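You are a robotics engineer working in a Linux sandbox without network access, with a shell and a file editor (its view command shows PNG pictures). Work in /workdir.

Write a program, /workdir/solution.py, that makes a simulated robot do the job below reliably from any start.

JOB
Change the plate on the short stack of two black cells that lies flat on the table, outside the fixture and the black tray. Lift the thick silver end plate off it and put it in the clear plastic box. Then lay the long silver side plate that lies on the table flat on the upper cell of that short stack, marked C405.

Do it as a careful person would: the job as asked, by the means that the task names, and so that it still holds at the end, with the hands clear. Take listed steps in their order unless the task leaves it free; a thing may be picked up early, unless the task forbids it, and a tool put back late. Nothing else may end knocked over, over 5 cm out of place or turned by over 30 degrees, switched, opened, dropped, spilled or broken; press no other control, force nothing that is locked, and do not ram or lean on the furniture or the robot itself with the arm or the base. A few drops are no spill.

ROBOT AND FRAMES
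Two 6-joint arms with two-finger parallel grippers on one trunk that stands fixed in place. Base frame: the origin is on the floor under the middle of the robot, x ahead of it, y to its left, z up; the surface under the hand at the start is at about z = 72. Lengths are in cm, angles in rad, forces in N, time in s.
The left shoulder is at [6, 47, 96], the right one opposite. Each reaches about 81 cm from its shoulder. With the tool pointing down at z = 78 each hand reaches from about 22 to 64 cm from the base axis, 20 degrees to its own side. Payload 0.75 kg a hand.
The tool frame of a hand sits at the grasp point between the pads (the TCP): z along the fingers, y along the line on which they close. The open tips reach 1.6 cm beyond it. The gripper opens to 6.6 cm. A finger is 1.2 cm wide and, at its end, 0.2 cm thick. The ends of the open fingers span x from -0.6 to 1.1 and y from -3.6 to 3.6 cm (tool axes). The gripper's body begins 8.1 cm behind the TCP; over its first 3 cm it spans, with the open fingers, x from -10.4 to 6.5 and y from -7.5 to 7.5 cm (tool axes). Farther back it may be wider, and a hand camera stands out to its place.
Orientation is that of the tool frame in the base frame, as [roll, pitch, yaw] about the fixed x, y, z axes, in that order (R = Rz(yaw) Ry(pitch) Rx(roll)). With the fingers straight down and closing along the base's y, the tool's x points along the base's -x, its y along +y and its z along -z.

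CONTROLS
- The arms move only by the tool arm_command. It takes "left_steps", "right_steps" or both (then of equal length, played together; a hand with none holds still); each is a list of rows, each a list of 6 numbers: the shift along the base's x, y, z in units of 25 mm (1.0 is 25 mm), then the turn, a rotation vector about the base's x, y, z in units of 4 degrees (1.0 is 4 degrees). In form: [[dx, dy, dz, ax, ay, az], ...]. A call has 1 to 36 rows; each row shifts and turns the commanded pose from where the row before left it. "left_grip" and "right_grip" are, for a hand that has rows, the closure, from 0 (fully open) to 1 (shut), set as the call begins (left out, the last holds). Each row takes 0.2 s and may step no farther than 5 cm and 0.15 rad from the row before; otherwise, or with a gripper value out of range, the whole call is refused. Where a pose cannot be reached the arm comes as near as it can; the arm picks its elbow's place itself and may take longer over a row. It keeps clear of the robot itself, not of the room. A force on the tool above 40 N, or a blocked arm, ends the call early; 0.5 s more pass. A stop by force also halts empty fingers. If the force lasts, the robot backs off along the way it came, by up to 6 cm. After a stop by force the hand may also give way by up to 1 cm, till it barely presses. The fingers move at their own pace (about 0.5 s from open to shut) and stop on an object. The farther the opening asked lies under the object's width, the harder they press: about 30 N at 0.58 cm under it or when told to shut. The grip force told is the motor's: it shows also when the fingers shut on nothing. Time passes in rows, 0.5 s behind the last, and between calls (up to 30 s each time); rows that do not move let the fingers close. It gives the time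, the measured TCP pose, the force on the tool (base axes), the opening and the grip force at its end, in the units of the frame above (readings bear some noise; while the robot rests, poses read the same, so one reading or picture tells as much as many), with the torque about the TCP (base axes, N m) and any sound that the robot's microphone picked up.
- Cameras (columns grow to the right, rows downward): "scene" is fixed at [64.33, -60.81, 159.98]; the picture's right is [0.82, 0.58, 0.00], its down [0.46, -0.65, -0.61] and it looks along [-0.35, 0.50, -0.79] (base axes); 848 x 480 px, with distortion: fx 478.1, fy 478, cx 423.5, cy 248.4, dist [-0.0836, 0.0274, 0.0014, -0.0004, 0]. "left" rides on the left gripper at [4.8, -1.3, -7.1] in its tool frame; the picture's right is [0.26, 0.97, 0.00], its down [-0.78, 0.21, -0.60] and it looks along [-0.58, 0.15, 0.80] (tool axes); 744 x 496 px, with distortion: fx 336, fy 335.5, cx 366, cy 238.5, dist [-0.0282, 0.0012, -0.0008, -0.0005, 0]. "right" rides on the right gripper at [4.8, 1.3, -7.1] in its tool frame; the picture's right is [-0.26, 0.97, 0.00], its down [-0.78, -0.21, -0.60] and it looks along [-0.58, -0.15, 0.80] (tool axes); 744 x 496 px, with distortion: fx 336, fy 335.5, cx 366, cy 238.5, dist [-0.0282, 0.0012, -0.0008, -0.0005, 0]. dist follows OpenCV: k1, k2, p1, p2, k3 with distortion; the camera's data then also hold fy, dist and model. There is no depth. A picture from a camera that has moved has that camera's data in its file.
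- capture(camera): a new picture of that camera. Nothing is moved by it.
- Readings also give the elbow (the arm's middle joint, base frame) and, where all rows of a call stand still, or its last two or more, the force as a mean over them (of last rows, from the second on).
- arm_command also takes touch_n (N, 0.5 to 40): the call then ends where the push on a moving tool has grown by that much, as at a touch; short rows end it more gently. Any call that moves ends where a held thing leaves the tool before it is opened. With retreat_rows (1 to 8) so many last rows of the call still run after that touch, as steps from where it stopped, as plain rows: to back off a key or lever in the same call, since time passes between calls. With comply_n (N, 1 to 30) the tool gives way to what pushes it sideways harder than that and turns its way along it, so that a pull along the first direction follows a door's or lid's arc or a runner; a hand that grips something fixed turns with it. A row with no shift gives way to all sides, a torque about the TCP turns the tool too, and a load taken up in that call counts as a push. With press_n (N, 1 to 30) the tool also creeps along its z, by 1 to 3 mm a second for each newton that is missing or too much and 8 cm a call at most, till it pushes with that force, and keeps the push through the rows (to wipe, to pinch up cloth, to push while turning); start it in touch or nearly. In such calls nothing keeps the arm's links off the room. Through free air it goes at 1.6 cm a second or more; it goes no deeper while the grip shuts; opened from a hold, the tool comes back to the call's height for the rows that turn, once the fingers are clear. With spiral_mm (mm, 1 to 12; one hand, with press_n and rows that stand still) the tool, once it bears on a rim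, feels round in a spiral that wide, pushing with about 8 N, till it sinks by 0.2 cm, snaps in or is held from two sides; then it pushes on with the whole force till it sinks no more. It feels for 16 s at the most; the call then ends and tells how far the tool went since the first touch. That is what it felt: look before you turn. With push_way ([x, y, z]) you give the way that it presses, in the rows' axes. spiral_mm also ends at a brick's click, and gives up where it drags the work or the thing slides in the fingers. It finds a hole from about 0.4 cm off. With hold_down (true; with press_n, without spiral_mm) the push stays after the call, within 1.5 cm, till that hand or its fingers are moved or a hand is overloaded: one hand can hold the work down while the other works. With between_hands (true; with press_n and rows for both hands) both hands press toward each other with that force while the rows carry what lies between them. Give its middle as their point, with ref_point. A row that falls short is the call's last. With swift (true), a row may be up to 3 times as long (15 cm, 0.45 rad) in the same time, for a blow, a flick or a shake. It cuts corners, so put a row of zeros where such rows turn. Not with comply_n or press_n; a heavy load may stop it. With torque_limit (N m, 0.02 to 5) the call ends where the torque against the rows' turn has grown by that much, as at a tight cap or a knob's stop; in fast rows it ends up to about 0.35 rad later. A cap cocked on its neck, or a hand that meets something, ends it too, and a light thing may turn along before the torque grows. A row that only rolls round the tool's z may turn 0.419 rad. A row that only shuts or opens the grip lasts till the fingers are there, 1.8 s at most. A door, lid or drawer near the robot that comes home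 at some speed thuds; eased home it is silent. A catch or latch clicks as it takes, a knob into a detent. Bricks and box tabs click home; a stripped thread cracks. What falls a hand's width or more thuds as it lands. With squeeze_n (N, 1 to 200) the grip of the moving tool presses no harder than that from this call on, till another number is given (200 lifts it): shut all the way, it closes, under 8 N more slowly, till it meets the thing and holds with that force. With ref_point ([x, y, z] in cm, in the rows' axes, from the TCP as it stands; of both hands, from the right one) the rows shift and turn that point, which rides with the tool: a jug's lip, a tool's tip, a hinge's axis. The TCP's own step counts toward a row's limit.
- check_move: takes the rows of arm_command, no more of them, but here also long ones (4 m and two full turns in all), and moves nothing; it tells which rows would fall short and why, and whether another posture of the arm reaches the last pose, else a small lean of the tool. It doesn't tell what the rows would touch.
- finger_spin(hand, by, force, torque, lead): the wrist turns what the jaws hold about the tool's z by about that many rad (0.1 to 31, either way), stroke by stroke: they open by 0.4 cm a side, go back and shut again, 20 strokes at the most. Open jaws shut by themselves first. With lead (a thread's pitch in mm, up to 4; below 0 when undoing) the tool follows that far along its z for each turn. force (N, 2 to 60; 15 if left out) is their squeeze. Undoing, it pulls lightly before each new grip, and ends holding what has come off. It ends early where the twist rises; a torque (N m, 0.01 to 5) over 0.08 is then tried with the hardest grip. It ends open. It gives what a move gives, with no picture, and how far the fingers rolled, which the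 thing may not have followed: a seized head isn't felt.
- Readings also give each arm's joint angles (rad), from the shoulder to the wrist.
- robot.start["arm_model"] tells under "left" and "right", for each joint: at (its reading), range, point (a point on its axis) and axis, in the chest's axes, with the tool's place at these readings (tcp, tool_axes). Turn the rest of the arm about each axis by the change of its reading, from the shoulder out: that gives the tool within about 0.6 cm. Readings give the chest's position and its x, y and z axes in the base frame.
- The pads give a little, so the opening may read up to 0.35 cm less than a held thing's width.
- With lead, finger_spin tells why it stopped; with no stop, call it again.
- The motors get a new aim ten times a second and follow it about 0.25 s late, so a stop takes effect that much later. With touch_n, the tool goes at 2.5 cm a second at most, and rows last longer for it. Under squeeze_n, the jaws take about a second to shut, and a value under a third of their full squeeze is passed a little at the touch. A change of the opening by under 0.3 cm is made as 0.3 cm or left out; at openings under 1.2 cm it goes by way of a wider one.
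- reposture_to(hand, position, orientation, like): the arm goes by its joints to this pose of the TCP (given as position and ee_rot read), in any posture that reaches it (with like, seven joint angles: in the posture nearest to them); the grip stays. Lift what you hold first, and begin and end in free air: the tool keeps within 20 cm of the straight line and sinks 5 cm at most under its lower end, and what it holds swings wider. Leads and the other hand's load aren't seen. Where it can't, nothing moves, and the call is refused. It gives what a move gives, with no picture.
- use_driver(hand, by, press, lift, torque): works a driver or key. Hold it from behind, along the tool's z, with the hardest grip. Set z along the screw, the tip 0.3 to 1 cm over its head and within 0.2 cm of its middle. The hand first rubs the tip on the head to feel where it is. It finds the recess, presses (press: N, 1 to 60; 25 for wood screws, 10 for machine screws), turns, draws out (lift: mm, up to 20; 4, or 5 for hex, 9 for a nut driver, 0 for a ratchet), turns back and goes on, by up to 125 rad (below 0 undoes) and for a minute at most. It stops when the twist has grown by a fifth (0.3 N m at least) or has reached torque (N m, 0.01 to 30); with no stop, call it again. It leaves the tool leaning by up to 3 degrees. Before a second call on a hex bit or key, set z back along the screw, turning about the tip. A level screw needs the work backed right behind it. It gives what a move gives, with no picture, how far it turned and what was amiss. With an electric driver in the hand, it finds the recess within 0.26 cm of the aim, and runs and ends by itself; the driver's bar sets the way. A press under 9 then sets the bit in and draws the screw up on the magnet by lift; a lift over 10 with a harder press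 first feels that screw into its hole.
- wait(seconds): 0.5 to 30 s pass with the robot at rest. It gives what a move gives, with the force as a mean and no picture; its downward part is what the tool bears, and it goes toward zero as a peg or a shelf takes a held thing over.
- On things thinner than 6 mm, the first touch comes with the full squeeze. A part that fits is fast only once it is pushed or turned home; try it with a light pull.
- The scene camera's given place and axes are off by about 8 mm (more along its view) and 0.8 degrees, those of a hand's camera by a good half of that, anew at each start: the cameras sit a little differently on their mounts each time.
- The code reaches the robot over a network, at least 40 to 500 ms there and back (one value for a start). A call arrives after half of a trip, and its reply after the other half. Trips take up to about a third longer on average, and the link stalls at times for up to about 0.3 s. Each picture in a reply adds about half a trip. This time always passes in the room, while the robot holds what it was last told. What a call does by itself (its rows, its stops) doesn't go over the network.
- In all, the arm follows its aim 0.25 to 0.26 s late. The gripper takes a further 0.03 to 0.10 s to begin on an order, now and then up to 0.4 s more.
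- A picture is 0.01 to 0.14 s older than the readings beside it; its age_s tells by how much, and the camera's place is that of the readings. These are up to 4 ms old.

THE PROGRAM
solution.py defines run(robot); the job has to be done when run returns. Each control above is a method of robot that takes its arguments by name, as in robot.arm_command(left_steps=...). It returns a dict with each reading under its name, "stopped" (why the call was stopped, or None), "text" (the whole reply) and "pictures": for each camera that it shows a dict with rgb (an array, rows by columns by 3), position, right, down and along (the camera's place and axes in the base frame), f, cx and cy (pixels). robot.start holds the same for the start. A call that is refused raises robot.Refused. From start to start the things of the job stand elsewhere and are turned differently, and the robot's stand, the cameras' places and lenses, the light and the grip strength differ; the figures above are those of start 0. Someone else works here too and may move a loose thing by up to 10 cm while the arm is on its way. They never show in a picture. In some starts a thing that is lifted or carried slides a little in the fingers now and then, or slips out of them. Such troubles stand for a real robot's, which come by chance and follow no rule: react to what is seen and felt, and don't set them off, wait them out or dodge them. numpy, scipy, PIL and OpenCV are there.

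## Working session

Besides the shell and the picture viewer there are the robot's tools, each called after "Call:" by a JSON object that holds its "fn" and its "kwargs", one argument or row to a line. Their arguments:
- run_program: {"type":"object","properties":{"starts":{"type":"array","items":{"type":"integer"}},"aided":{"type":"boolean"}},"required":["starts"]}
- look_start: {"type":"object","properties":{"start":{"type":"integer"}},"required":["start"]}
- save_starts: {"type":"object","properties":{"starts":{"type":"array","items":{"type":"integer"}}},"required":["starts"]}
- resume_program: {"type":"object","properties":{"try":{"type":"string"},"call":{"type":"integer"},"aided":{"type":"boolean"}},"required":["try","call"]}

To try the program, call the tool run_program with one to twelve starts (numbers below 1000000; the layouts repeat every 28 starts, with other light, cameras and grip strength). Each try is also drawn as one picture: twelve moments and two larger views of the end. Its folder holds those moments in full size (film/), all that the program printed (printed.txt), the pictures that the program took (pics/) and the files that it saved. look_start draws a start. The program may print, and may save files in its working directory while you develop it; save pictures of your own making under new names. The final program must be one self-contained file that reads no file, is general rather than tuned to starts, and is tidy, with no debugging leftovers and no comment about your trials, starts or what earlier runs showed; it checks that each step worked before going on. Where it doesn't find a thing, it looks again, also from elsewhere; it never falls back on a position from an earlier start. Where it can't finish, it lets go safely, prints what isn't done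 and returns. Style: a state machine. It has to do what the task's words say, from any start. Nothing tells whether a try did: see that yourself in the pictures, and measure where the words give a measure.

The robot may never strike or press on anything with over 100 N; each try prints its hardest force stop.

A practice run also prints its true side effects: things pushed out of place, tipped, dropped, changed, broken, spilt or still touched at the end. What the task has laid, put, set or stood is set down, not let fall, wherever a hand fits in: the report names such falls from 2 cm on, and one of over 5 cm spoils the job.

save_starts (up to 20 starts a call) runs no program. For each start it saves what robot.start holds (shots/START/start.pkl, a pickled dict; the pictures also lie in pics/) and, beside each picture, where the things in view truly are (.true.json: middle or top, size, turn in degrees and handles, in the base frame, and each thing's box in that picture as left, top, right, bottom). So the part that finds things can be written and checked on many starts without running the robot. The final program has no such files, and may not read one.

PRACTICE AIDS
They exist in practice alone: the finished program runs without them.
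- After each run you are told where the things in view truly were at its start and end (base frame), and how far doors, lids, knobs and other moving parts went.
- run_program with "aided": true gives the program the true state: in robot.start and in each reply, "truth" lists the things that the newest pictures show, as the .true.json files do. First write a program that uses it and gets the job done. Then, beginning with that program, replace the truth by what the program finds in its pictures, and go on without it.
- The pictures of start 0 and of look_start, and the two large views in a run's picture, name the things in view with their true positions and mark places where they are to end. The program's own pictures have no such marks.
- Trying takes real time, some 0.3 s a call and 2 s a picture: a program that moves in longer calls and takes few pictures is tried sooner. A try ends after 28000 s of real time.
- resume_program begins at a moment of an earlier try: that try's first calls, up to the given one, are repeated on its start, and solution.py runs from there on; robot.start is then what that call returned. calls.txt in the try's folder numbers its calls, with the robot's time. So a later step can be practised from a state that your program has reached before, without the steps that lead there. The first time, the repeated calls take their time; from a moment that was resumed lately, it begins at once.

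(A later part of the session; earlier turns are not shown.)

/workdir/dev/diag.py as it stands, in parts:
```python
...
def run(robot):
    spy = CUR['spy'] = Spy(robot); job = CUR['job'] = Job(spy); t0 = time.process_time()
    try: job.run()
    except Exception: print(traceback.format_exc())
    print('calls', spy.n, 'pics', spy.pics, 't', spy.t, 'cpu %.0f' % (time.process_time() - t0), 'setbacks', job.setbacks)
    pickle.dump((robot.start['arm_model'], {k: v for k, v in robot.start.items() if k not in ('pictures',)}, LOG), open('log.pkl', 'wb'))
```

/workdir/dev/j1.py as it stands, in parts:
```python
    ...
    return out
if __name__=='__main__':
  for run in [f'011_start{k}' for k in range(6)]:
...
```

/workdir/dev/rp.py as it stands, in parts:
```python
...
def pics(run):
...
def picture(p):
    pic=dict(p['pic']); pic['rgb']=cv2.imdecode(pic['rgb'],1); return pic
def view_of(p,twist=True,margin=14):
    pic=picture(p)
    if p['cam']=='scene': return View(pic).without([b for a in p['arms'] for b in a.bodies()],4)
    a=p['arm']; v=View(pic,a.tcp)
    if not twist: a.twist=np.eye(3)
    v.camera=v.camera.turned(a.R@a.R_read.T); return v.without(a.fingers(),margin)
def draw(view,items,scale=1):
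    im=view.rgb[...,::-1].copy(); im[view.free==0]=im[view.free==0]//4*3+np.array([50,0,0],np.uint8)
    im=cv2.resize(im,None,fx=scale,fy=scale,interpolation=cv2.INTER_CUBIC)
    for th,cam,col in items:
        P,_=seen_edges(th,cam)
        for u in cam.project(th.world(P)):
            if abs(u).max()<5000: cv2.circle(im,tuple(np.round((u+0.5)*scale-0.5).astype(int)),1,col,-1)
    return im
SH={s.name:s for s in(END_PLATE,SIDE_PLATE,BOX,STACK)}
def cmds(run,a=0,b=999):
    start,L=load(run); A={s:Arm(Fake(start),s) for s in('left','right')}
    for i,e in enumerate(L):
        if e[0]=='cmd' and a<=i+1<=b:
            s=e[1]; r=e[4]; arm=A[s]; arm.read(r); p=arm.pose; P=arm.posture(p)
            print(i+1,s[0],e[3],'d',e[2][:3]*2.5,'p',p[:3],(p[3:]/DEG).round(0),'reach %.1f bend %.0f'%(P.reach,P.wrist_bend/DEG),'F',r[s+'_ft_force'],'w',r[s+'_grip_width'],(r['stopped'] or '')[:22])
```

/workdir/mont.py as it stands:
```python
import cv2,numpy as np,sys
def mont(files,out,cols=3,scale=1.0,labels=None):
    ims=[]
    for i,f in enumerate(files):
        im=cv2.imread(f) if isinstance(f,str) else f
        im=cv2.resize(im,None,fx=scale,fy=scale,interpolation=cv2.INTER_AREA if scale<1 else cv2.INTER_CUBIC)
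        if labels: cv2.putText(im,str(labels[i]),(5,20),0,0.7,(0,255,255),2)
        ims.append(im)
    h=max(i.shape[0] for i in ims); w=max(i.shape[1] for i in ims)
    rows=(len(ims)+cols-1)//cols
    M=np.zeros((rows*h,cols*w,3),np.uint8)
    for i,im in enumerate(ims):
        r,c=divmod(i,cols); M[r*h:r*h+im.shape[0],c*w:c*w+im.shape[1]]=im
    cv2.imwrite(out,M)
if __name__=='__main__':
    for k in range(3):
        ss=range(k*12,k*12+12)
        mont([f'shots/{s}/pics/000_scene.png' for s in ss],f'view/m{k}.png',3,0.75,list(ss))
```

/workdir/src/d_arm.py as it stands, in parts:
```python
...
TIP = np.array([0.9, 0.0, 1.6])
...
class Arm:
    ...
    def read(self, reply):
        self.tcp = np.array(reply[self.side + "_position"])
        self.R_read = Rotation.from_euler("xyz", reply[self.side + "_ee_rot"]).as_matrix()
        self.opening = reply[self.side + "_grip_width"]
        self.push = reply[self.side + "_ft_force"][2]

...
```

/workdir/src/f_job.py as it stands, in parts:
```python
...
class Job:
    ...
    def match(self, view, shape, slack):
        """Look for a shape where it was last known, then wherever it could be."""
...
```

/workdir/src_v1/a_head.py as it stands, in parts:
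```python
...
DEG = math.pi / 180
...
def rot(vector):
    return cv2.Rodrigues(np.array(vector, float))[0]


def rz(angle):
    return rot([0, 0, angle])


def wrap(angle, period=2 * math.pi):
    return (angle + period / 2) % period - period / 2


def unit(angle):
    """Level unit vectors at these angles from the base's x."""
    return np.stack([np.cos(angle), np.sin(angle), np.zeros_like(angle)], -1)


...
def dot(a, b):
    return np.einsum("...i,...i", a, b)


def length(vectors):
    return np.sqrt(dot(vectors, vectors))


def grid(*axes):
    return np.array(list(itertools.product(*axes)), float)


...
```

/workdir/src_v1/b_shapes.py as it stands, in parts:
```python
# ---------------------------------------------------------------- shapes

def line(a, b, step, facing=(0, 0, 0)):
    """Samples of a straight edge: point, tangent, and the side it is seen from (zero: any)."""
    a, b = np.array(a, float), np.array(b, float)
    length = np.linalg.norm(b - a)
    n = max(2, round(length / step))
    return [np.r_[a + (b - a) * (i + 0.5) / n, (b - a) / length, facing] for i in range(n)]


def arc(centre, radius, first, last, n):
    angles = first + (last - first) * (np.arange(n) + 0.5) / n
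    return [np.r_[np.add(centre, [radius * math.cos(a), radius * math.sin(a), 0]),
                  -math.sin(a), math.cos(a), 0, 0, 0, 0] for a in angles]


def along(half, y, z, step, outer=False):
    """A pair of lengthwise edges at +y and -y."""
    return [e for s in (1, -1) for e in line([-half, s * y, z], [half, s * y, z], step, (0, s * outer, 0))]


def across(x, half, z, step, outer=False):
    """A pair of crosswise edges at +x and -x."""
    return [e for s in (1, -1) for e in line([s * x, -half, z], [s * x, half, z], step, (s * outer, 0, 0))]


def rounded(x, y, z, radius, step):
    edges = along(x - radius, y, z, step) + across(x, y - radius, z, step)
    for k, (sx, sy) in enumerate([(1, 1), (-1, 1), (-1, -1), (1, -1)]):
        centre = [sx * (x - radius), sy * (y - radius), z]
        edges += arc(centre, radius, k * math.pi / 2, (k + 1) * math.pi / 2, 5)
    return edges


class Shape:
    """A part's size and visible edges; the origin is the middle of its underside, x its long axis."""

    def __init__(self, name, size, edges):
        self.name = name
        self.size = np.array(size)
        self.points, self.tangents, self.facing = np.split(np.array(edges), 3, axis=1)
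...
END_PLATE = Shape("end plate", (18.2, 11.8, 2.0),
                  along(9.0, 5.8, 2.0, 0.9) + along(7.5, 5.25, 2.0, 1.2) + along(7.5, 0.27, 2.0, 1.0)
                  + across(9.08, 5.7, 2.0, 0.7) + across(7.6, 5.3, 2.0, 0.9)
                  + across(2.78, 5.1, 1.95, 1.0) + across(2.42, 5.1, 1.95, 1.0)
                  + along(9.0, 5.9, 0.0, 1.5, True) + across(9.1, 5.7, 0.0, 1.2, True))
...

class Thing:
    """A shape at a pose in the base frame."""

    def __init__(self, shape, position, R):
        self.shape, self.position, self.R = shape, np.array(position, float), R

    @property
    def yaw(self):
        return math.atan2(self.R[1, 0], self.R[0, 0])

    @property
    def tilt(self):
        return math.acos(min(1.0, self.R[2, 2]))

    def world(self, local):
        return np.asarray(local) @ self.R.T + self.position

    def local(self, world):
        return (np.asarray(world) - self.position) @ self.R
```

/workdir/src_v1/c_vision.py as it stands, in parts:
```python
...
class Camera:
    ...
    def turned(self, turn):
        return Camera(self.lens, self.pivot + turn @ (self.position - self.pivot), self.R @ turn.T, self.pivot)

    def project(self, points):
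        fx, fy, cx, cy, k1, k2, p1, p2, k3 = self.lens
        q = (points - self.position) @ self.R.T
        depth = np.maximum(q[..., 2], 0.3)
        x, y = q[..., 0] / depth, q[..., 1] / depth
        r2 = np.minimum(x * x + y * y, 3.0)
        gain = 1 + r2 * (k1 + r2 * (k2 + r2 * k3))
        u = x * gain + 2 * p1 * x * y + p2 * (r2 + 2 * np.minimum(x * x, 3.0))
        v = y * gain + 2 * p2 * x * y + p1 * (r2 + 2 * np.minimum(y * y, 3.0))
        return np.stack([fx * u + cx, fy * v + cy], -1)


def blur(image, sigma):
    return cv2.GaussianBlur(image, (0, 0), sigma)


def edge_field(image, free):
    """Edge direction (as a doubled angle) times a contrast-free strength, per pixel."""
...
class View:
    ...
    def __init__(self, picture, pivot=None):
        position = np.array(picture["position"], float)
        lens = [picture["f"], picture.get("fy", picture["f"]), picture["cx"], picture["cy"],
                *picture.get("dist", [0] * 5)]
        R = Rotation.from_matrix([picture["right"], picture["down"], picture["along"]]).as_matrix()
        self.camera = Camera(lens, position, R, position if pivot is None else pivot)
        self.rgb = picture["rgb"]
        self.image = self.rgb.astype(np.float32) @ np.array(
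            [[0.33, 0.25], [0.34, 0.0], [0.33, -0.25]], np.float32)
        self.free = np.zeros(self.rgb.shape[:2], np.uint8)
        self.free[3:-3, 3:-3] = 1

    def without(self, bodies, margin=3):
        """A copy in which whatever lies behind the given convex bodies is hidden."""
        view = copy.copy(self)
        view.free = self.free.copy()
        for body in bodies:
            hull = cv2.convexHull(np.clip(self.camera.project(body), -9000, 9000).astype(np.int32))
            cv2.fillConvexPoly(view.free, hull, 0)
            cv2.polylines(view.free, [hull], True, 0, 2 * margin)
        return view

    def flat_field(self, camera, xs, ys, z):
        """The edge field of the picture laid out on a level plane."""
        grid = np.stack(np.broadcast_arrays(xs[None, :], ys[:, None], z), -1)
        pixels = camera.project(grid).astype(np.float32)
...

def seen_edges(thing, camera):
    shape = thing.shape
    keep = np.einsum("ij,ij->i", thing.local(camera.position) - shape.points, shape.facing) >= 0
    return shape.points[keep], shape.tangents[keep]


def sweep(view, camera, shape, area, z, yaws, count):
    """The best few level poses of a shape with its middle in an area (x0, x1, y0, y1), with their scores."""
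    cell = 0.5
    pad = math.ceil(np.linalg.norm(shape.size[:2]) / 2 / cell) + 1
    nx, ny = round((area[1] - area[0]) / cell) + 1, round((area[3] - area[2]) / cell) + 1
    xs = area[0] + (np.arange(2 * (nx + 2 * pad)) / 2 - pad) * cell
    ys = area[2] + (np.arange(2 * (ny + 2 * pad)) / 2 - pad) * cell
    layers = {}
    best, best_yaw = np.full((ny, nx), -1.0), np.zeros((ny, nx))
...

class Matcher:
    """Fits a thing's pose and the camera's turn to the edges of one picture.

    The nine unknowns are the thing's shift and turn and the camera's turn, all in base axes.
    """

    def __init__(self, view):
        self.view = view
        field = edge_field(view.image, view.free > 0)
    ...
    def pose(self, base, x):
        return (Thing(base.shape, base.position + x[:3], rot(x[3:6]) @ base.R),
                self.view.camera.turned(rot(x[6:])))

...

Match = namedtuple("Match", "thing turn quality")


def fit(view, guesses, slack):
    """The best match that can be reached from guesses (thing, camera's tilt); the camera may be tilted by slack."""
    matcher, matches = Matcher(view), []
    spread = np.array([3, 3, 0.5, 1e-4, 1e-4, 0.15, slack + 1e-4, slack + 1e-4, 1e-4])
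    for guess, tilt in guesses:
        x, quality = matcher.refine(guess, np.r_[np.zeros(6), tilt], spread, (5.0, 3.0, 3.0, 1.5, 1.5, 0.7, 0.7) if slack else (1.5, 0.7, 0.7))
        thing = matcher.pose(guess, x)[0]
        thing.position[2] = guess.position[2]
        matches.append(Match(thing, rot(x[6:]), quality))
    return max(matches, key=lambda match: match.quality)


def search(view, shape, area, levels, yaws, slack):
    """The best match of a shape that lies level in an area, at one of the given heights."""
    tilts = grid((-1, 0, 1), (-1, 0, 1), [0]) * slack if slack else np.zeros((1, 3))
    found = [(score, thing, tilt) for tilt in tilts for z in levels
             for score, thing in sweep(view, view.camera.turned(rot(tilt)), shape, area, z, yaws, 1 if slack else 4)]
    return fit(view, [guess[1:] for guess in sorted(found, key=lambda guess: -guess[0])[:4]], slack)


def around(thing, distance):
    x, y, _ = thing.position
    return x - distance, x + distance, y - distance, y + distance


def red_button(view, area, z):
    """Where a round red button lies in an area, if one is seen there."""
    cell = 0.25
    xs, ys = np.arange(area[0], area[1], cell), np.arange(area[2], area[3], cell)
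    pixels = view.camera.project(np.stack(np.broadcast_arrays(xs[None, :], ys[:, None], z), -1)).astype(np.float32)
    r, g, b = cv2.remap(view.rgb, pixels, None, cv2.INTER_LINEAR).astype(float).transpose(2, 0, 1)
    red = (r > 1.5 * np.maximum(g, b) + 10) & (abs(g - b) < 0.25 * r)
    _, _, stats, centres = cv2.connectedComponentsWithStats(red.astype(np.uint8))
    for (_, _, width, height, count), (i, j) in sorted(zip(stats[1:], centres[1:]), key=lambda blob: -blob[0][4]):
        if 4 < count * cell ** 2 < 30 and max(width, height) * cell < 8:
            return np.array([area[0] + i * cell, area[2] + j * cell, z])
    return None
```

```bash
cd /workdir && cat runs/012*/printed.txt | cut -c1-200 | head -48
```

```text
[survey] call 0 t 0
[choose] call 5 t 10
    plan right c3.1 final=True grip [-0.4  0.   0.5] pick [54.8 -2.6 81.5] [70. 30.  0.] place [ 37.6 -25.   72.9] [-180.   30.    0.] reach [57.5  47.25]
[approach] call 5 t 10
    plan right c3.1 final=True grip [-0.4  0.   0.5] pick [54.8 -2.6 81.5] [70. 30.  0.] place [ 37.6 -25.   72.9] [-180.   30.    0.] reach [57.5  47.25]
[grasp] call 9 t 17
start q [52.9 45.5] lag [ 0.6  0.4 -1.2 -1.2 -0.8  0.9] tau [-0.3 -2.8  1.5 -0.1  0.3 -0.1] F31 R57.9 [54.8 -2.6 85.9] 
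[0, -1, 0, 0, 0, 0] q [52.8 44.8] lag [ 0.6 -0.5 -0.5 -1.3 -1.1  1.2] tau [-0.2 -1.   1.  -0.1 -0.1  0. ] F18 R58.0 [54.9 -2.4 86.4] 
[0, -1, 0, 0, 0, 0] q [52.9 44.9] lag [ 0.5 -1.6 -0.7 -1.4 -0.7  1.1] tau [-0.1  2.8 -1.1  0.1  0.4  0.1] F30 R58.0 [55.  -2.4 86.3] 
[0, -1, 0, 0, 0, 0] q [52.8 44.7] lag [ 0.6 -2.5 -0.4 -1.3 -1.2  1. ] tau [ 0.2  4.4  1.3  0.  -0.1 -0. ] F13 R58.0 [54.9 -2.4 86.5] 
[0, -1, 0, 0, 0, 0] q [51.8 44.6] lag [ 0.5 -2.5 -0.4 -1.3 -1.1  0.9] tau [-0.7  4.8  0.3  0.1  0.1  0. ] F26 R58.0 [55.1 -2.3 87.7] 
[0, -1, 0, 0, 0, 0] q [51.  44.8] lag [ 0.5 -2.6 -0.5 -1.3 -1.   1. ] tau [-0.2  4.8  0.7 -0.   0.3  0. ] F23 R58.0 [55.2 -2.2 88.6] 
[0, -1, 0, 0, 0, 0] q [50.  44.8] lag [ 0.5 -2.7 -0.5 -1.3 -1.1  0.9] tau [-0.2  4.8  1.6 -0.   0.2 -0. ] F13 R58.0 [55.2 -2.1 89.7] 
[0, -1, 0, 0, 0, 0] q [48.8 44.6] lag [ 0.5 -2.4 -0.3 -1.4 -1.1  1. ] tau [-0.1  4.3  0.7  0.1  0.1  0. ] F19 R58.0 [55.3 -2.  91.3] 
[0, -1, 0, 0, 0, 0] q [48.4 44.2] lag [ 0.5 -3.   0.  -1.3 -1.5  0.8] tau [-0.2  4.5  2.1  0.  -0.1  0. ] F8 R58.1 [55.3 -2.  91.9] 
[0, -1, 0, 0, 0, 0] q [47.5 43.9] lag [ 0.5 -3.2  0.3 -1.4 -1.6  0.9] tau [ 0.   5.   2.2 -0.  -0.2  0. ] F9 R58.1 [55.4 -1.9 93.1] 
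[0, 0, -1, 0, 0, 0] q [47.  43.1] lag [ 0.5 -2.7  0.1 -1.5 -1.1  1.1] tau [ 0.1  4.8  0.1 -0.1  0.2 -0. ] F29 R58.3 [55.7 -1.6 94.3] 
[0, 0, -1, 0, 0, 0] q [47.  42.5] lag [ 0.4 -2.7 -0.2 -1.4 -1.7  0.8] tau [0.1 4.1 2.5 0.1 0.2 0. ] F8 R58.3 [55.7 -1.6 94.7] 
[0, 0, -1, 0, 0, 0] q [46.8 41.3] lag [ 0.5 -2.5 -0.  -1.3 -1.7  0.9] tau [ 0.   3.5  2.  -0.1  0.1 -0.1] F6 R58.5 [56.1 -1.4 95.8] 
[0, 0, -1, 0, 0, 0] q [46.8 40.7] lag [ 0.5 -2.4 -0.4 -1.6 -1.4  1.1] tau [ 0.4  4.3  1.6 -0.1 -0.1 -0. ] F10 R58.6 [56.2 -1.2 96.4] 
[0, 0, -1, 0, 0, 0] q [46.5 39.5] lag [ 0.5 -2.2 -0.3 -1.4 -1.4  0.8] tau [ 0.3  2.5  1.7 -0.1 -0.1 -0. ] F8 R58.7 [56.5 -1.  97.5] 
[0, 0, 1, 0, 0, 0] q [46.8 39.3] lag [ 0.5 -2.4  0.9 -1.4 -1.8  0.9] tau [-0.3  2.   1.3  0.1 -0.3  0. ] F8 R58.8 [56.5 -1.1 97.3] 
[0, 0, 1, 0, 0, 0] q [46.8 40.2] lag [ 0.5 -2.4  1.1 -1.4 -1.6  1.1] tau [ 1.   3.1 -0.6 -0.1  0.3 -0. ] F31 R58.7 [56.3 -1.2 96.7] 
[0, 0, 1, 0, 0, 0] q [46.7 42.1] lag [ 0.5 -2.4  0.1 -1.6 -0.9  1.3] tau [-0.1  4.   0.3 -0.  -0.1  0. ] F22 R58.4 [56.1 -1.4 95.4] 
[0, 0, 1, 0, 0, 0] q [46.8 42.2] lag [ 0.5 -2.4  1.  -1.3 -1.4  0.8] tau [-0.4  2.4 -1.3  0.  -0.   0. ] F30 R58.4 [56.  -1.6 95.2] 
[0, 0, 1, 0, 0, 0] q [46.8 43.3] lag [ 0.5 -2.4  0.9 -1.2 -1.3  0.7] tau [-0.2  3.5 -0.9  0.  -0.1  0. ] F31 R58.2 [55.7 -1.8 94.4] 
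[0, 0, 1, 0, 0, 0] q [46.7 45.3] lag [ 0.4 -2.4 -0.1 -1.1 -0.9  0.6] tau [-0.5  4.2 -1.   0.   0.3  0. ] F37 R57.9 [55.3 -2.1 93.1] 
[0, 0, 1, 0, 0, 0] q [46.8 45.9] lag [ 0.5 -2.5  0.4 -1.3 -1.2  1. ] tau [-0.1  3.7 -0.8  0.  -0.3 -0. ] F28 R57.8 [55.1 -2.2 92.6] 
[0, 1, 0, 0, 0, 0] q [46.7 46.4] lag [ 0.5 -1.4 -0.2 -1.3 -1.   1.1] tau [-0.   2.  -0.6  0.1 -0.   0. ] F18 R57.7 [55.  -2.3 92.3] 
[0, 1, 0, 0, 0, 0] q [46.8 46.9] lag [ 0.5 -0.5 -0.6 -1.4 -1.   1.1] tau [ 0.  -0.5  1.9  0.1 -0.3  0. ] F25 R57.7 [54.8 -2.4 91.9] 
[0, 1, 0, 0, 0, 0] q [47.  46.9] lag [ 0.4  0.3 -0.7 -1.3 -0.8  1.1] tau [-0.7 -2.2  0.4  0.   0.   0. ] F17 R57.7 [54.9 -2.4 91.7] 
[0, 1, 0, 0, 0, 0] q [48.1 46.9] lag [ 0.5  0.2 -0.7 -1.3 -0.8  1.2] tau [-0.6 -2.5  0.1 -0.  -0.  -0. ] F16 R57.7 [54.8 -2.5 90.4] 
[0, 1, 0, 0, 0, 0] q [49. 47.] lag [ 0.5  0.4 -0.8 -1.4 -0.7  1.2] tau [-0.  -2.3  0.1  0.1 -0.1  0. ] F15 R57.7 [54.7 -2.5 89.4] 
[0, 1, 0, 0, 0, 0] q [49.7 47.2] lag [ 0.5  0.6 -1.  -1.4 -0.5  1.4] tau [ 0.1 -2.1 -1.2  0.   0.2  0. ] F5 R57.6 [54.7 -2.5 88.4] 
[0, 1, 0, 0, 0, 0] q [50.9 47.4] lag [ 0.5  0.4 -1.1 -1.7 -0.6  1.5] tau [ 0.2 -2.6  0.6 -0.1 -0.3 -0.1] F22 R57.6 [54.4 -2.7 87. ] 
[0, 0, 0, 0, -1.5, 0] q [51.1 47.3] lag [ 0.5  0.2 -1.  -1.5 -1.2  1.2] tau [-0.5 -2.6  1.6 -0.   0.3 -0. ] F30 R57.6 [54.7 -2.5 87. ] 
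[0, 0, 0, 0, -1.5, 0] q [51.3 47. ] lag [ 0.4  0.1 -0.7 -1.4 -1.   1.1] tau [ 0.2 -2.1 -0.9 -0.1  0.3 -0. ] F4 R57.7 [55.3 -2.2 87.2] 
[0, 0, 0, 0, -1.5, 0] q [51.3 47. ] lag [ 0.5  0.  -0.7 -1.6 -1.   1.3] tau [-0.2 -1.8 -0.9  0.   0.3  0. ] F4 R57.7 [55.8 -2.  87.4] 
[0, 0, 0, 0, -1.5, 0] q [51.2 47.3] lag [ 0.5  0.1 -1.  -1.6 -1.1  1.4] tau [-0.3 -1.9  1.1  0.   0.4 -0. ] F21 R57.6 [56.1 -1.9 87.5] 
[0, 0, 0, 0, 1.5, 0] q [51.2 47.2] lag [ 0.5  0.1 -0.9 -1.6 -0.2  1.4] tau [-0.2 -1.8 -1.7  0.1 -0.3  0. ] F7 R57.6 [56.  -1.9 87.5] 
[0, 0, 0, 0, 1.5, 0] q [51.2 47.2] lag [ 0.5  0.1 -1.  -1.5 -0.1  1.5] tau [ 0.2 -1.2 -0.6 -0.1 -0.4 -0.1] F3 R57.6 [55.5 -2.1 87.2] 
[0, 0, 0, 0, 1.5, 0] q [51.2 47.3] lag [ 0.5  0.1 -1.1 -1.4 -0.1  1.4] tau [ 0.1 -1.3 -1.2 -0.1 -0.3 -0. ] F4 R57.6 [55.  -2.4 86.9] 
[0, 0, 0, 0, 1.5, 0] q [51.3 47.2] lag [ 0.5  0.  -0.9 -1.3  0.1  1.1] tau [-0.  -0.8 -1.4 -0.1 -0.2 -0.1] F9 R57.6 [54.7 -2.6 86.7] 
[0, -6, 0, 0, 0, 0] q [48.  46.8] lag [ 0.4 -2.6 -0.5 -1.3 -1.1  1. ] tau [ 0.   4.8  1.7 -0.  -0.3  0. ] F10 R57.7 [54.8 -2.4 90.6] 
[0, 0, 0, 0, 0, 0] q [47.8 46.8] lag [ 0.5 -2.5 -0.6 -1.3 -1.   1.1] tau [-0.1  4.1  1.1 -0.  -0.3 -0. ] F11 R57.7 [54.8 -2.4 90.8] 
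grip2 q [47.7 46.7] lag [ 0.5 -2.4 -0.5 -1.3 -1.2  1. ] tau [-0.4  3.6  2.   0.1 -0.4  0. ] F8 R57.7 [54.8 -2.4 91. ] 
grip4 q [47.5 46.9] lag [ 0.4 -2.2 -0.6 -1.3 -1.1  0.9] tau [ 0.4  3.8  1.8  0.  -0.3 -0. ] F7 R57.7 [54.8 -2.4 91.1] 
    lowered: off [0.41 0.3  0.55] [ 0.4  1.2 -0.6]
```

```bash
cd /workdir && python3 - <<'E'
exec(open('/workdir/dev/rp.py').read())
ims=[];lab=[]
for run in('011_start2','011_start3'):
  P=pics(run)
  for p in P:
    if p['cam']!='scene' and len(ims)<(4 if run[-1]=='2' else 6):
        v=view_of(p); ims.append(draw(v,[(p['T'][END_PLATE],v.camera,(0,255,0))])); lab.append(f"{run[-6:]} {p['n']} {p['state']}")
mont(ims,'view/a.png',2,1.0,lab)
cmds('011_start2',10,22)
E
ls runs/011_start2/film
```

```text
10 l 7 d [ 6.93 -0.03 -0.07] p [54.11  1.65 90.53] [-20.  44.   0.] reach 54.2 bend 39 F [-10.6, 12.9, 2.8] w 6.6 
11 l 12 d [ 4.07 -2.04 -4.53] p [58.15 -0.33 85.81] [-20.  45.  -0.] reach 57.4 bend 40 F [-21.8, 23.8, 1.4] w 6.6 
13 l 4 d [0. 0. 0.] p [58.2  -0.35 85.81] [-20.  45.   0.] reach 57.5 bend 40 F [-20.7, 23.8, 1.3] w 4.2 
14 l 4 d [ 0.   -0.05 -1.51] p [58.29 -0.37 84.38] [-20.  45.   0.] reach 57.5 bend 39 F [-13.0, 14.3, 3.9] w 4.2 
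15 l 4 d [-0.1  -0.02 -1.38] p [58.49 -0.52 83.45] [-20.  45.  -0.] reach 57.5 bend 38 F [2.3, -2.5, 5.4] w 4.2 
16 l 2 d [-0.28  0.11 -0.6 ] p [58.29 -0.29 82.55] [-20.  45.  -0.] reach 57.2 bend 36 F [7.0, -8.3, 3.4] w 4.2 
17 l 2 d [-0.09 -0.11 -0.6 ] p [58.18 -0.3  82.16] [-20.  45.   0.] reach 57.2 bend 36 F [-0.5, 0.5, 4.1] w 4.2 
18 l 2 d [ 0.02 -0.1  -0.6 ] p [58.24 -0.39 81.91] [-20.  45.   0.] reach 57.2 bend 35 F [-17.6, 20.8, 8.5] w 4.21 
19 l 2 d [ 0.   0.  -0.6] p [58.32 -0.63 81.88] [-20.  46.  -0.] reach 57.2 bend 35 F [-5.6, 5.4, 9.0] w 4.2 
20 l 4 d [0. 0. 0.] p [58.03 -0.59 80.95] [-20.  45.  -0.] reach 57.2 bend 35 F [-4.3, 4.2, 4.4] w 0.0 
21 l 4 d [0. 0. 0.] p [58.19 -0.53 81.08] [-20.  46.  -0.] reach 57.1 bend 34 F [2.9, -3.8, 5.7] w 1.34 
22 l 13 d [-0.84  0.93  5.5 ] p [57.1   0.57 83.19] [-21.  43.   1.] reach 56.4 bend 37 F [21.0, -24.0, -6.8] w 1.4 
00_0s.png
01_10s.png
02_17s.png
03_28s.png
04_44s.png
05_53s.png
06_69s.png
07_81s.png
08_89s.png
09_97s.png
10_109s.png
11_119s.png
```

View /workdir/view/a.png

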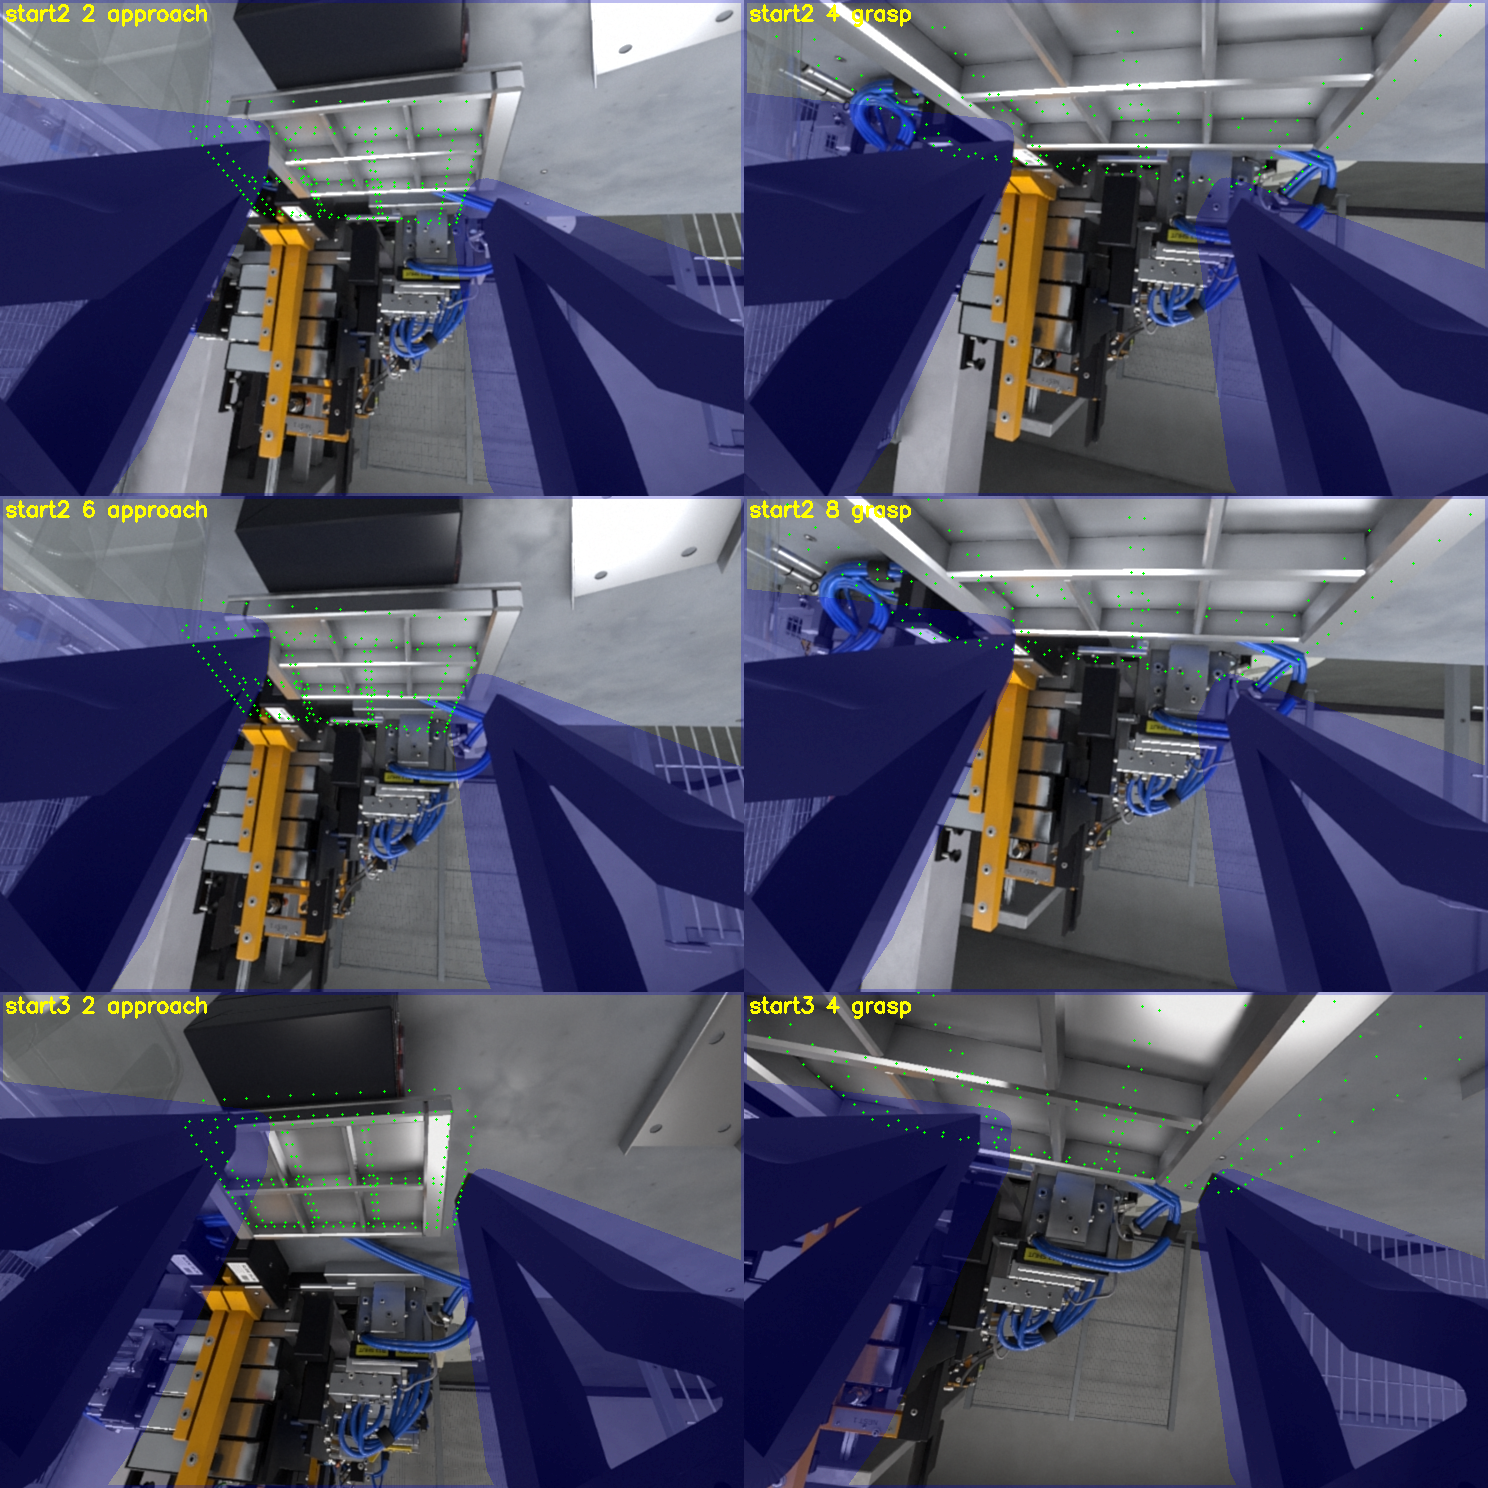

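```bash
cd /workdir && python3 - <<'E'
p='src/b_shapes.py'; s=open(p).read()
a=s.index('class Thing:')
s='''# ---------------------------------------------------------------- shapes

def line(a, b, step):
    """Samples (point, tangent) of a straight edge."""
    a, span = np.array(a, float), np.subtract(b, a)
    n = max(1, round(length(span) / step))
    return [np.r_[a + span * (i + 0.5) / n, span / length(span)] for i in range(n)]


def arc(centre, radius, first, last, n):
    angles = first + (last - first) * (np.arange(n) + 0.5) / n
    return list(np.c_[centre + radius * unit(angles), unit(angles + math.pi / 2)])


def rectangle(xs, ys, z, step):
    return ([e for y in ys for e in line([xs[0], y, z], [xs[1], y, z], step)]
            + [e for x in xs for e in line([x, ys[0], z], [x, ys[1], z], step)])


def cuboid(xs, ys, zs, step):
    """The twelve edges of a block or a pocket; the upper ones count most."""
    return (rectangle(xs, ys, zs[1], step) + rectangle(xs, ys, zs[0], 1.6 * step)
            + [e for x, y in grid(xs, ys) for e in line([x, y, zs[0]], [x, y, zs[1]], 1.6 * step)])


def rounded(x, y, z, radius, step):
    edges = [e for s in (1, -1) for e in line([radius - x, s * y, z], [x - radius, s * y, z], step)
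             + line([s * x, radius - y, z], [s * x, y - radius, z], step)]
    for k, (sx, sy) in enumerate([(1, 1), (-1, 1), (-1, -1), (1, -1)]):
        edges += arc([sx * (x - radius), sy * (y - radius), z], radius, k * math.pi / 2, (k + 1) * math.pi / 2, 5)
    return edges


def both(half):
    return -half, half


class Shape:
    """A part's size, edges and solid blocks; the origin is the middle of its underside, x its long axis."""

    def __init__(self, name, size, edges, blocks):
        self.name, self.size = name, np.array(size)
        self.points, self.tangents = np.split(np.array(edges), 2, axis=1)
        self.blocks = np.reshape(blocks, (-1, 3, 2)) + [0.02, -0.02]
        self.corners = grid(both(0.5), both(0.5), (0, 1)) * size

    def seen_from(self, eye):
        """The edges (points, tangents) that the part itself doesn't hide from an eye."""
        rays = (eye - self.points)[:, None, :, None] + 1e-9
        crossings = np.sort((self.blocks - self.points[:, None, :, None]) / rays, -1)
        hidden = (crossings[..., 1].min(-1) > np.maximum(crossings[..., 0].max(-1), 0)).any(1)
        return self.points[~hidden], self.tangents[~hidden]


def end_plate(width=5.85, inner=5.25, rib=0.29, cross=(2.4, 2.8), bar=7.6, end=9.1, floor=0.5):
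    """A thick plate with six pockets between a rim, a middle rib and two cross ribs."""
    edges = cuboid(both(end), both(width), (0, 2), 0.8)
    for xs, ys in itertools.product([(-bar, -cross[1]), both(cross[0]), (cross[1], bar)], [(-inner, -rib), (rib, inner)]):
        edges += cuboid(xs, ys, (floor, 2), 1.2)
    blocks = [(both(end), both(width), (0, floor))]
    blocks += [(both(end), ys, (0, 2)) for ys in ((-width, -inner), both(rib), (inner, width))]
    blocks += [(xs, both(width), (0, 2)) for xs in ((-end, -bar), (-cross[1], -cross[0]), cross, (bar, end))]
    return Shape("end plate", (18.2, 11.8, 2.0), edges, blocks)


def side_plate(end=14.5, inner=5.24, width=5.4, sheet=0.15, top=1.6, far=12.6, near=4.55, row=3.0, hole=0.47):
    """A sheet with eight holes and two upturned flanges."""
    edges = [e for y, z in grid(both(1), (sheet, top)) for e in line([-end, y * inner, z], [end, y * inner, z], 1.3)]
    edges += [e for y, z in grid(both(1), (0, top)) for e in line([-end, y * width, z], [end, y * width, z], 1.3)]
    edges += [e for x in both(end) for e in line([x, -inner, sheet], [x, inner, sheet], 0.5)]
    edges += [e for x, y in grid(both(end), both(inner)) for e in line([x, y, 0], [x, y, top], 0.6)]
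    edges += [e for x, y in grid(both(far) + both(near), both(row)) for e in arc([x, y, sheet], hole, 0, 2 * math.pi, 10)]
    blocks = [(both(end), both(width), (0, sheet))] + [(both(end), ys, (0, top)) for ys in ((-width, -inner), (inner, width))]
    return Shape("side plate", (29.0, 10.8, 1.6), edges, blocks)


END_PLATE, SIDE_PLATE = end_plate(), side_plate()
STACK = Shape("stack", (18.2, 11.8, 9.0), cuboid(both(9.1), both(5.9), (0, 9), 0.55), [both(9.1), both(5.9), (0, 9)])
BOX = Shape("box", (32.1, 24.1, 16.2), rounded(15.95, 11.95, 15.8, 5.0, 1.0) + rounded(14.8, 10.8, 16.0, 3.9, 1.0)
            + rounded(13.1, 9.1, 0.2, 3.3, 1.2), [])


'''+s[a:]
open(p,'w').write(s)
p='src/c_vision.py'; s=open(p).read()
a=s.index('def seen_edges'); b=s.index('def sweep')
s=s[:a]+'''def seen_edges(thing, camera):
    return thing.shape.seen_from(thing.local(camera.position))


'''+s[b:]
a=s.index('    def project('); b=s.index('def blur')
s=s[:a]+'''    def project(self, points):
        return self.pixels((points - self.position) @ self.R.T)

    def pixels(self, q):
        """Where points given in the camera's own axes lie in its picture."""
        fx, fy, cx, cy, k1, k2, p1, p2, k3 = self.lens
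        depth = np.maximum(q[..., 2], 0.3)
        x, y = np.clip(q[..., 0] / depth, -1.5, 1.5), np.clip(q[..., 1] / depth, -1.2, 1.2)
        r2 = x * x + y * y
        gain = 1 + r2 * (k1 + r2 * (k2 + r2 * k3)) + 2 * (p1 * y + p2 * x)
        return np.stack([fx * (x * gain + p2 * r2) + cx, fy * (y * gain + p1 * r2) + cy], -1)


'''+s[b:]
a=s.index('class Matcher'); b=s.index('def search(')
s=s[:a]+'''Match = namedtuple("Match", "thing turn quality")


class Matcher:
    """Fits a thing's pose and the camera's turn to the edges of one picture, from many starts at once.

    The nine unknowns are the thing's shift and turn from a guess and the camera's turn, all in base axes.
    """

    def __init__(self, view, guess, spread):
        self.view, self.guess, self.spread = view, guess, np.maximum(spread, 1e-4)

    def project(self, x, points):
        camera, guess = self.view.camera, self.guess
        look = camera.R @ Rotation.from_rotvec(-x[:, 6:]).as_matrix()
        R = look @ Rotation.from_rotvec(x[:, 3:6]).as_matrix() @ guess.R
        origin = np.einsum("nij,nj->ni", look, guess.position + x[:, :3] - camera.pivot)
        origin += camera.R @ (camera.pivot - camera.position)
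        return camera.pixels(points.astype(np.float32) @ R.swapaxes(1, 2).astype(np.float32) + origin[:, None].astype(np.float32))

    def solution(self, x):
        return Thing(self.guess.shape, self.guess.position + x[:3], rot(x[3:6]) @ self.guess.R), rot(x[6:])

    def climb(self, x, sigma, stride):
        """Move each row of x uphill on the edge field blurred by sigma; gives the rows and their scores, best first."""
        thing, turn = self.solution(x[0])
        points, tangents = (a[::stride] for a in seen_edges(thing, self.view.camera.turned(turn)))
        way = self.project(x, points + 0.1 * tangents) - self.project(x, points)
        normal = way[..., ::-1] * np.float32([1, -1]) / (length(way)[..., None] + 1e-9)
        doubled = np.stack([normal[..., 0] ** 2 - normal[..., 1] ** 2, 2 * normal[..., 0] * normal[..., 1]], -1)
        nudged = self.project(x[0] + np.r_[np.zeros((1, 9)), np.eye(9) * 2e-3], points)
        slopes = dot(nudged[1:] - nudged[0], normal[0]) / 2e-3 * self.view.shows(nudged[:1])
        field, width = self.view.field(sigma), math.hypot(sigma, 0.9)
        count = max(self.view.shows(nudged[:1]).sum(), 0.4 * len(points))

        def response(pixels):
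            return dot(cv2.remap(field, pixels, None, cv2.INTER_LINEAR), doubled)

        pull = DOUBT / self.spread ** 2
        stiffness = np.linalg.inv(0.3 * slopes @ slopes.T / count / width ** 2 + np.diag(pull + 0.05 / self.spread ** 2))
        for _ in range(5):
            pixels = self.project(x, points)
            uphill = (response(pixels + width * normal) - response(pixels - width * normal)) / width
            x = x + (uphill @ slopes.T / count - pull * x) @ stiffness
        scores = response(self.project(x, points)).sum(1) / count
        order = np.argsort(0.5 * x ** 2 @ pull - scores)
        return x[order], scores[order]

    def best(self, starts):
        x = np.random.default_rng(0).normal(size=(starts, 9)) * self.spread
        x[0] = 0
        for sigma, stride in self.view.scales:
            x, scores = self.climb(x, sigma, stride)
            x = x[:max(len(x) // 6, 10)]
        return Match(*self.solution(x[0]), scores[0])


DOUBT = 0.004


def fit(view, guesses, slack):
    """The best match that can be reached from guesses (thing, camera's tilt); the camera may be tilted by slack."""
    spread = np.array([1, 1, 0.3, 0, 0, 0.05, slack, slack, 0])
    return max((Matcher(view, guess, spread).best(60) for guess, tilt in guesses), key=lambda match: match.quality)


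'''+s[b:]
s=s.replace('''        self.free[3:-3, 3:-3] = 1
''','''        self.free[3:-3, 3:-3] = 1
        self.fields = {}
        self.scales = [(6, 3), (3.5, 2), (2, 1), (1.2, 1), (0.7, 1)]

    def shows(self, pixels):
        return cv2.remap(self.free, pixels, None, cv2.INTER_NEAREST)[0]

    def field(self, sigma):
        """The edge field, blurred so that a lone edge keeps its strength."""
        if not self.fields:
            self.fields[0] = edge_field(self.image, self.free > 0)
        if sigma not in self.fields:
            self.fields[sigma] = blur(self.fields[0], sigma) * math.sqrt(sigma + 0.3)
        return self.fields[sigma]
''')
s=s.replace("view.free = self.free.copy()","view.free, view.fields = self.free.copy(), {}")
s=s.replace('''        lens = [picture["f"], picture.get("fy", picture["f"]), picture["cx"], picture["cy"],
                *picture.get("dist", [0] * 5)]''','''        lens = [float(a) for a in (picture["f"], picture.get("fy", picture["f"]), picture["cx"], picture["cy"],
                                   *picture.get("dist", [0] * 5))]''')
open(p,'w').write(s)
E
cat > dev/h1.py <<'E'
exec(open('/workdir/dev/rp.py').read())
def hand_pics(runs,name=None):
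    for run in runs:
        for p in pics(run):
            if p['cam']!='scene' and p['state'] in('approach','grasp') and (name is None or p['shape']==name): yield p
def report(p,m):
    tr=p['T'][SH[p['shape']]]; a=p['arm']; dy=wrap(m.thing.yaw-tr.yaw,math.pi); turn=rz(-dy)@m.turn
    tip=a.tcp+a.R_read@TIP; rel=rz(-dy)@(m.thing.position-(a.tcp+m.turn@a.R_read@TIP))
    return tr.position-rel-tip, cv2.Rodrigues(a.R_read.T@turn@a.R_read)[0].ravel()/DEG, cv2.Rodrigues(turn)[0].ravel()/DEG
if __name__=='__main__':
    ims=[];lab=[]
    for p in hand_pics(sys.argv[2:],sys.argv[1].replace('_',' ')):
        tr=p['T'][SH[p['shape']]]
        if tr.raw['tilt']>3: continue
        v=view_of(p,False); t0=time.time(); out=[]
        for n in(3000,10000):
            m=Matcher(v,tr,np.array([1.2,1.2,0.6,0,0,4*DEG,3.5*DEG,3.5*DEG,0])).best(n); e,tw,tb=report(p,m); out.append(f'q{m.quality:.2f} tip {e.round(1)} tw {tw.round(1)}')
        print(p['run'],p['n'],p['cam'][0],p['state'][:4],(p['arm'].pose[3:5]/DEG).round(),' | '.join(out),'%.1fs'%(time.time()-t0))
        ims.append(draw(v,[(m.thing,v.camera.turned(m.turn),(0,255,0))])[:330]); lab.append(f"{p['run'][-6:]} {p['n']} q{m.quality:.2f}")
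    for k in range(0,len(ims),15): mont(ims[k:k+15],f'view/h{k//15}.png',3,0.9,lab[k:k+15])
E
python3 dev/h1.py end_plate 008 011_start0 011_start1 011_start2 011_start3 011_start4 011_start5
```

```text
008 4 r appr [90. 30.] q0.51 tip [ 0.2  0.7 -0.2] tw [ 1.3  0.  -6.4] | q0.51 tip [ 0.2  0.7 -0.2] tw [ 1.3  0.  -6.4] 0.7s
008 7 r appr [90. 30.] q0.51 tip [ 0.1  0.7 -0.1] tw [ 1.6 -0.  -6.5] | q0.51 tip [ 0.1  0.7 -0.1] tw [ 1.6 -0.  -6.5] 0.5s
008 9 r gras [86. 19.] q0.49 tip [ 0.1  0.7 -0.1] tw [ 1.4 -0.4 -6.7] | q0.49 tip [ 0.1  0.7 -0.1] tw [ 1.4 -0.4 -6.7] 0.5s
008 12 r appr [87.  8.] q0.48 tip [ 0.7  0.  -0.1] tw [-1.3 -4.7 -8.1] | q0.48 tip [ 0.7  0.  -0.1] tw [-1.4 -4.7 -8.1] 0.5s
008 13 r gras [85.  8.] q0.52 tip [ 0.1  0.8 -0.2] tw [ 1.5 -1.1 -6.9] | q0.52 tip [ 0.1  0.8 -0.2] tw [ 1.5 -1.1 -6.9] 0.5s
011_start0 2 r appr [65. 11.] q0.54 tip [1.3 0.1 0.1] tw [-1.9 -0.6 -1.1] | q0.54 tip [1.3 0.1 0.1] tw [-1.9 -0.6 -1.1] 0.6s
011_start0 4 r gras [79. 25.] q0.47 tip [ 0.5  0.8 -0.1] tw [ 0.9 -0.8 -1.2] | q0.47 tip [ 0.5  0.8 -0.1] tw [ 0.9 -0.8 -1.2] 0.6s
011_start1 2 r appr [20. 20.] q0.57 tip [ 0.4 -0.8 -0.4] tw [ 0.8  1.7 -0.9] | q0.57 tip [ 0.4 -0.8 -0.4] tw [ 0.8  1.7 -0.9] 0.5s
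011_start1 4 r gras [ 5. 40.] q0.48 tip [ 0.8 -0.8 -0.4] tw [ 1.4  1.4 -0.6] | q0.48 tip [ 0.8 -0.8 -0.4] tw [ 1.4  1.4 -0.6] 0.7s
011_start1 6 r appr [16. 21.] q0.60 tip [ 0.5 -0.7 -0.4] tw [ 1.2  1.8 -1. ] | q0.60 tip [ 0.5 -0.7 -0.4] tw [ 1.2  1.8 -1. ] 0.5s
011_start1 8 r gras [ 1. 40.] q0.47 tip [ 0.8 -0.9 -0.4] tw [ 0.9  1.6 -1. ] | q0.47 tip [ 0.8 -0.9 -0.4] tw [ 0.9  1.6 -1. ] 0.6s
011_start1 10 r appr [ 4. 20.] q0.58 tip [ 0.4 -1.  -0.2] tw [ 1.6  1.8 -1.5] | q0.58 tip [ 0.4 -1.  -0.2] tw [ 1.6  1.8 -1.5] 0.5s
011_start1 12 r gras [ 4. 30.] q0.49 tip [ 0.6 -0.9 -0.4] tw [ 0.7  1.7 -1. ] | q0.49 tip [ 0.6 -0.9 -0.4] tw [ 0.7  1.6 -1. ] 0.5s
011_start2 2 l appr [-20.  31.] q0.55 tip [-0.4 -1.9  1.4] tw [-1.2 -3.3  6.3] | q0.55 tip [-0.4 -1.9  1.4] tw [-1.2 -3.3  6.3] 0.5s
011_start2 4 l gras [-20.  45.] q0.52 tip [-0.6 -2.3  1. ] tw [ 0.5 -3.9  7.2] | q0.52 tip [-0.6 -2.3  1. ] tw [ 0.5 -3.9  7.2] 0.5s
011_start2 6 l appr [-16.  30.] q0.54 tip [-0.4 -1.9  1.4] tw [-0.7 -3.6  6.4] | q0.54 tip [-0.4 -1.9  1.4] tw [-0.7 -3.5  6.4] 0.5s
011_start2 8 l gras [-16.  45.] q0.50 tip [-0.6 -2.2  1.1] tw [ 1.3 -4.1  7.3] | q0.50 tip [-0.6 -2.2  1.1] tw [ 1.3 -4.1  7.3] 0.5s
011_start2 10 l appr [-16.  30.] q0.54 tip [-0.3 -2.1  1.4] tw [-1.1 -3.4  5.8] | q0.54 tip [-0.3 -2.1  1.4] tw [-1.1 -3.4  5.8] 0.5s
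011_start2 12 l gras [-16.  45.] q0.52 tip [-0.8 -2.4  1.2] tw [-0.  -3.3  6.7] | q0.52 tip [-0.8 -2.4  1.2] tw [-0.  -3.3  6.7] 0.5s
011_start3 2 l appr [-20.  20.] q0.56 tip [0.5 1.3 1.1] tw [1.4 5.6 0.8] | q0.56 tip [0.5 1.3 1. ] tw [1.4 5.5 0.8] 0.5s
011_start3 4 l gras [-5. 45.] q0.51 tip [ 0.7  2.3 -0.1] tw [-2.1  3.6  0.1] | q0.51 tip [ 0.7  2.3 -0.1] tw [-2.1  3.6  0.1] 0.6s
011_start3 6 l appr [-16.  20.] q0.55 tip [0.3 1.3 1.2] tw [1.  6.  0.4] | q0.55 tip [0.3 1.3 1.2] tw [1.  6.  0.4] 0.5s
011_start3 8 l gras [-1. 40.] q0.54 tip [ 0.4  2.1 -0. ] tw [-1.7  3.8  0.3] | q0.54 tip [ 0.4  2.1 -0. ] tw [-1.7  3.8  0.3] 0.6s
011_start3 10 l appr [-17.  20.] q0.55 tip [0.4 1.1 1.3] tw [1.2 6.  0.2] | q0.55 tip [0.4 1.1 1.3] tw [1.2 6.  0.2] 0.5s
011_start3 12 l gras [-2. 35.] q0.55 tip [0.4 1.8 0. ] tw [-1.2  4.1  0.1] | q0.55 tip [0.4 1.8 0. ] tw [-1.2  4.1  0.1] 0.6s
011_start4 2 r appr [70. 20.] q0.51 tip [ 0.6  0.3 -0.2] tw [-0.7  3.2 -5.7] | q0.51 tip [ 0.6  0.3 -0.2] tw [-0.7  3.2 -5.7] 0.5s
011_start4 4 r gras [70. 30.] q0.53 tip [ 0.3  0.5 -0.4] tw [-0.4  2.4 -6.3] | q0.53 tip [ 0.3  0.5 -0.4] tw [-0.4  2.4 -6.3] 0.6s
011_start4 6 r appr [65. 11.] q0.46 tip [ 1.1 -1.2 -0.3] tw [-2.4 -0.8 -7. ] | q0.46 tip [ 1.1 -1.2 -0.3] tw [-2.4 -0.9 -7. ] 0.5s
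011_start4 8 r gras [65. 15.] q0.49 tip [0.6 0.  0.2] tw [-2.5  3.3 -5.5] | q0.49 tip [0.6 0.  0.2] tw [-2.5  3.3 -5.5] 0.6s
011_start4 10 r appr [52. 10.] q0.55 tip [ 0.9 -0.2 -0.1] tw [ 1.3  2.1 -6.4] | q0.55 tip [ 0.9 -0.2 -0.1] tw [ 1.3  2.1 -6.4] 0.5s
011_start4 12 r gras [52. 30.] q0.59 tip [ 0.6  0.4 -0.2] tw [ 0.4  2.  -7.1] | q0.59 tip [ 0.6  0.4 -0.2] tw [ 0.4  2.  -7.1] 0.6s
011_start5 2 r appr [15. 20.] q0.56 tip [-1.   0.8  0.5] tw [-0.3 -3.  -0.4] | q0.56 tip [-1.   0.8  0.5] tw [-0.3 -3.  -0.4] 0.5s
011_start5 4 r gras [ 1. 44.] q0.53 tip [-1.4  1.4  0.4] tw [-2.5 -1.7  0. ] | q0.53 tip [-1.4  1.4  0.4] tw [-2.5 -1.7  0. ] 0.6s
011_start5 6 r appr [77. 21.] q0.53 tip [ 0.  -0.1  0.3] tw [ 1.4 -0.8  0.2] | q0.53 tip [ 0.  -0.1  0.3] tw [ 1.3 -0.8  0.2] 0.6s
011_start5 8 r gras [76. 35.] q0.59 tip [-0.5  0.  -0. ] tw [ 2.1 -1.3 -0.2] | q0.59 tip [-0.5  0.  -0. ] tw [ 2.1 -1.3 -0.2] 0.5s
011_start5 12 r gras [90. 10.] q0.31 tip [-0.1  0.1  0.2] tw [ 2.8 -1.5  0.1] | q0.30 tip [-0.1  0.1  0.2] tw [ 2.9 -1.5  0.1] 0.6s
```

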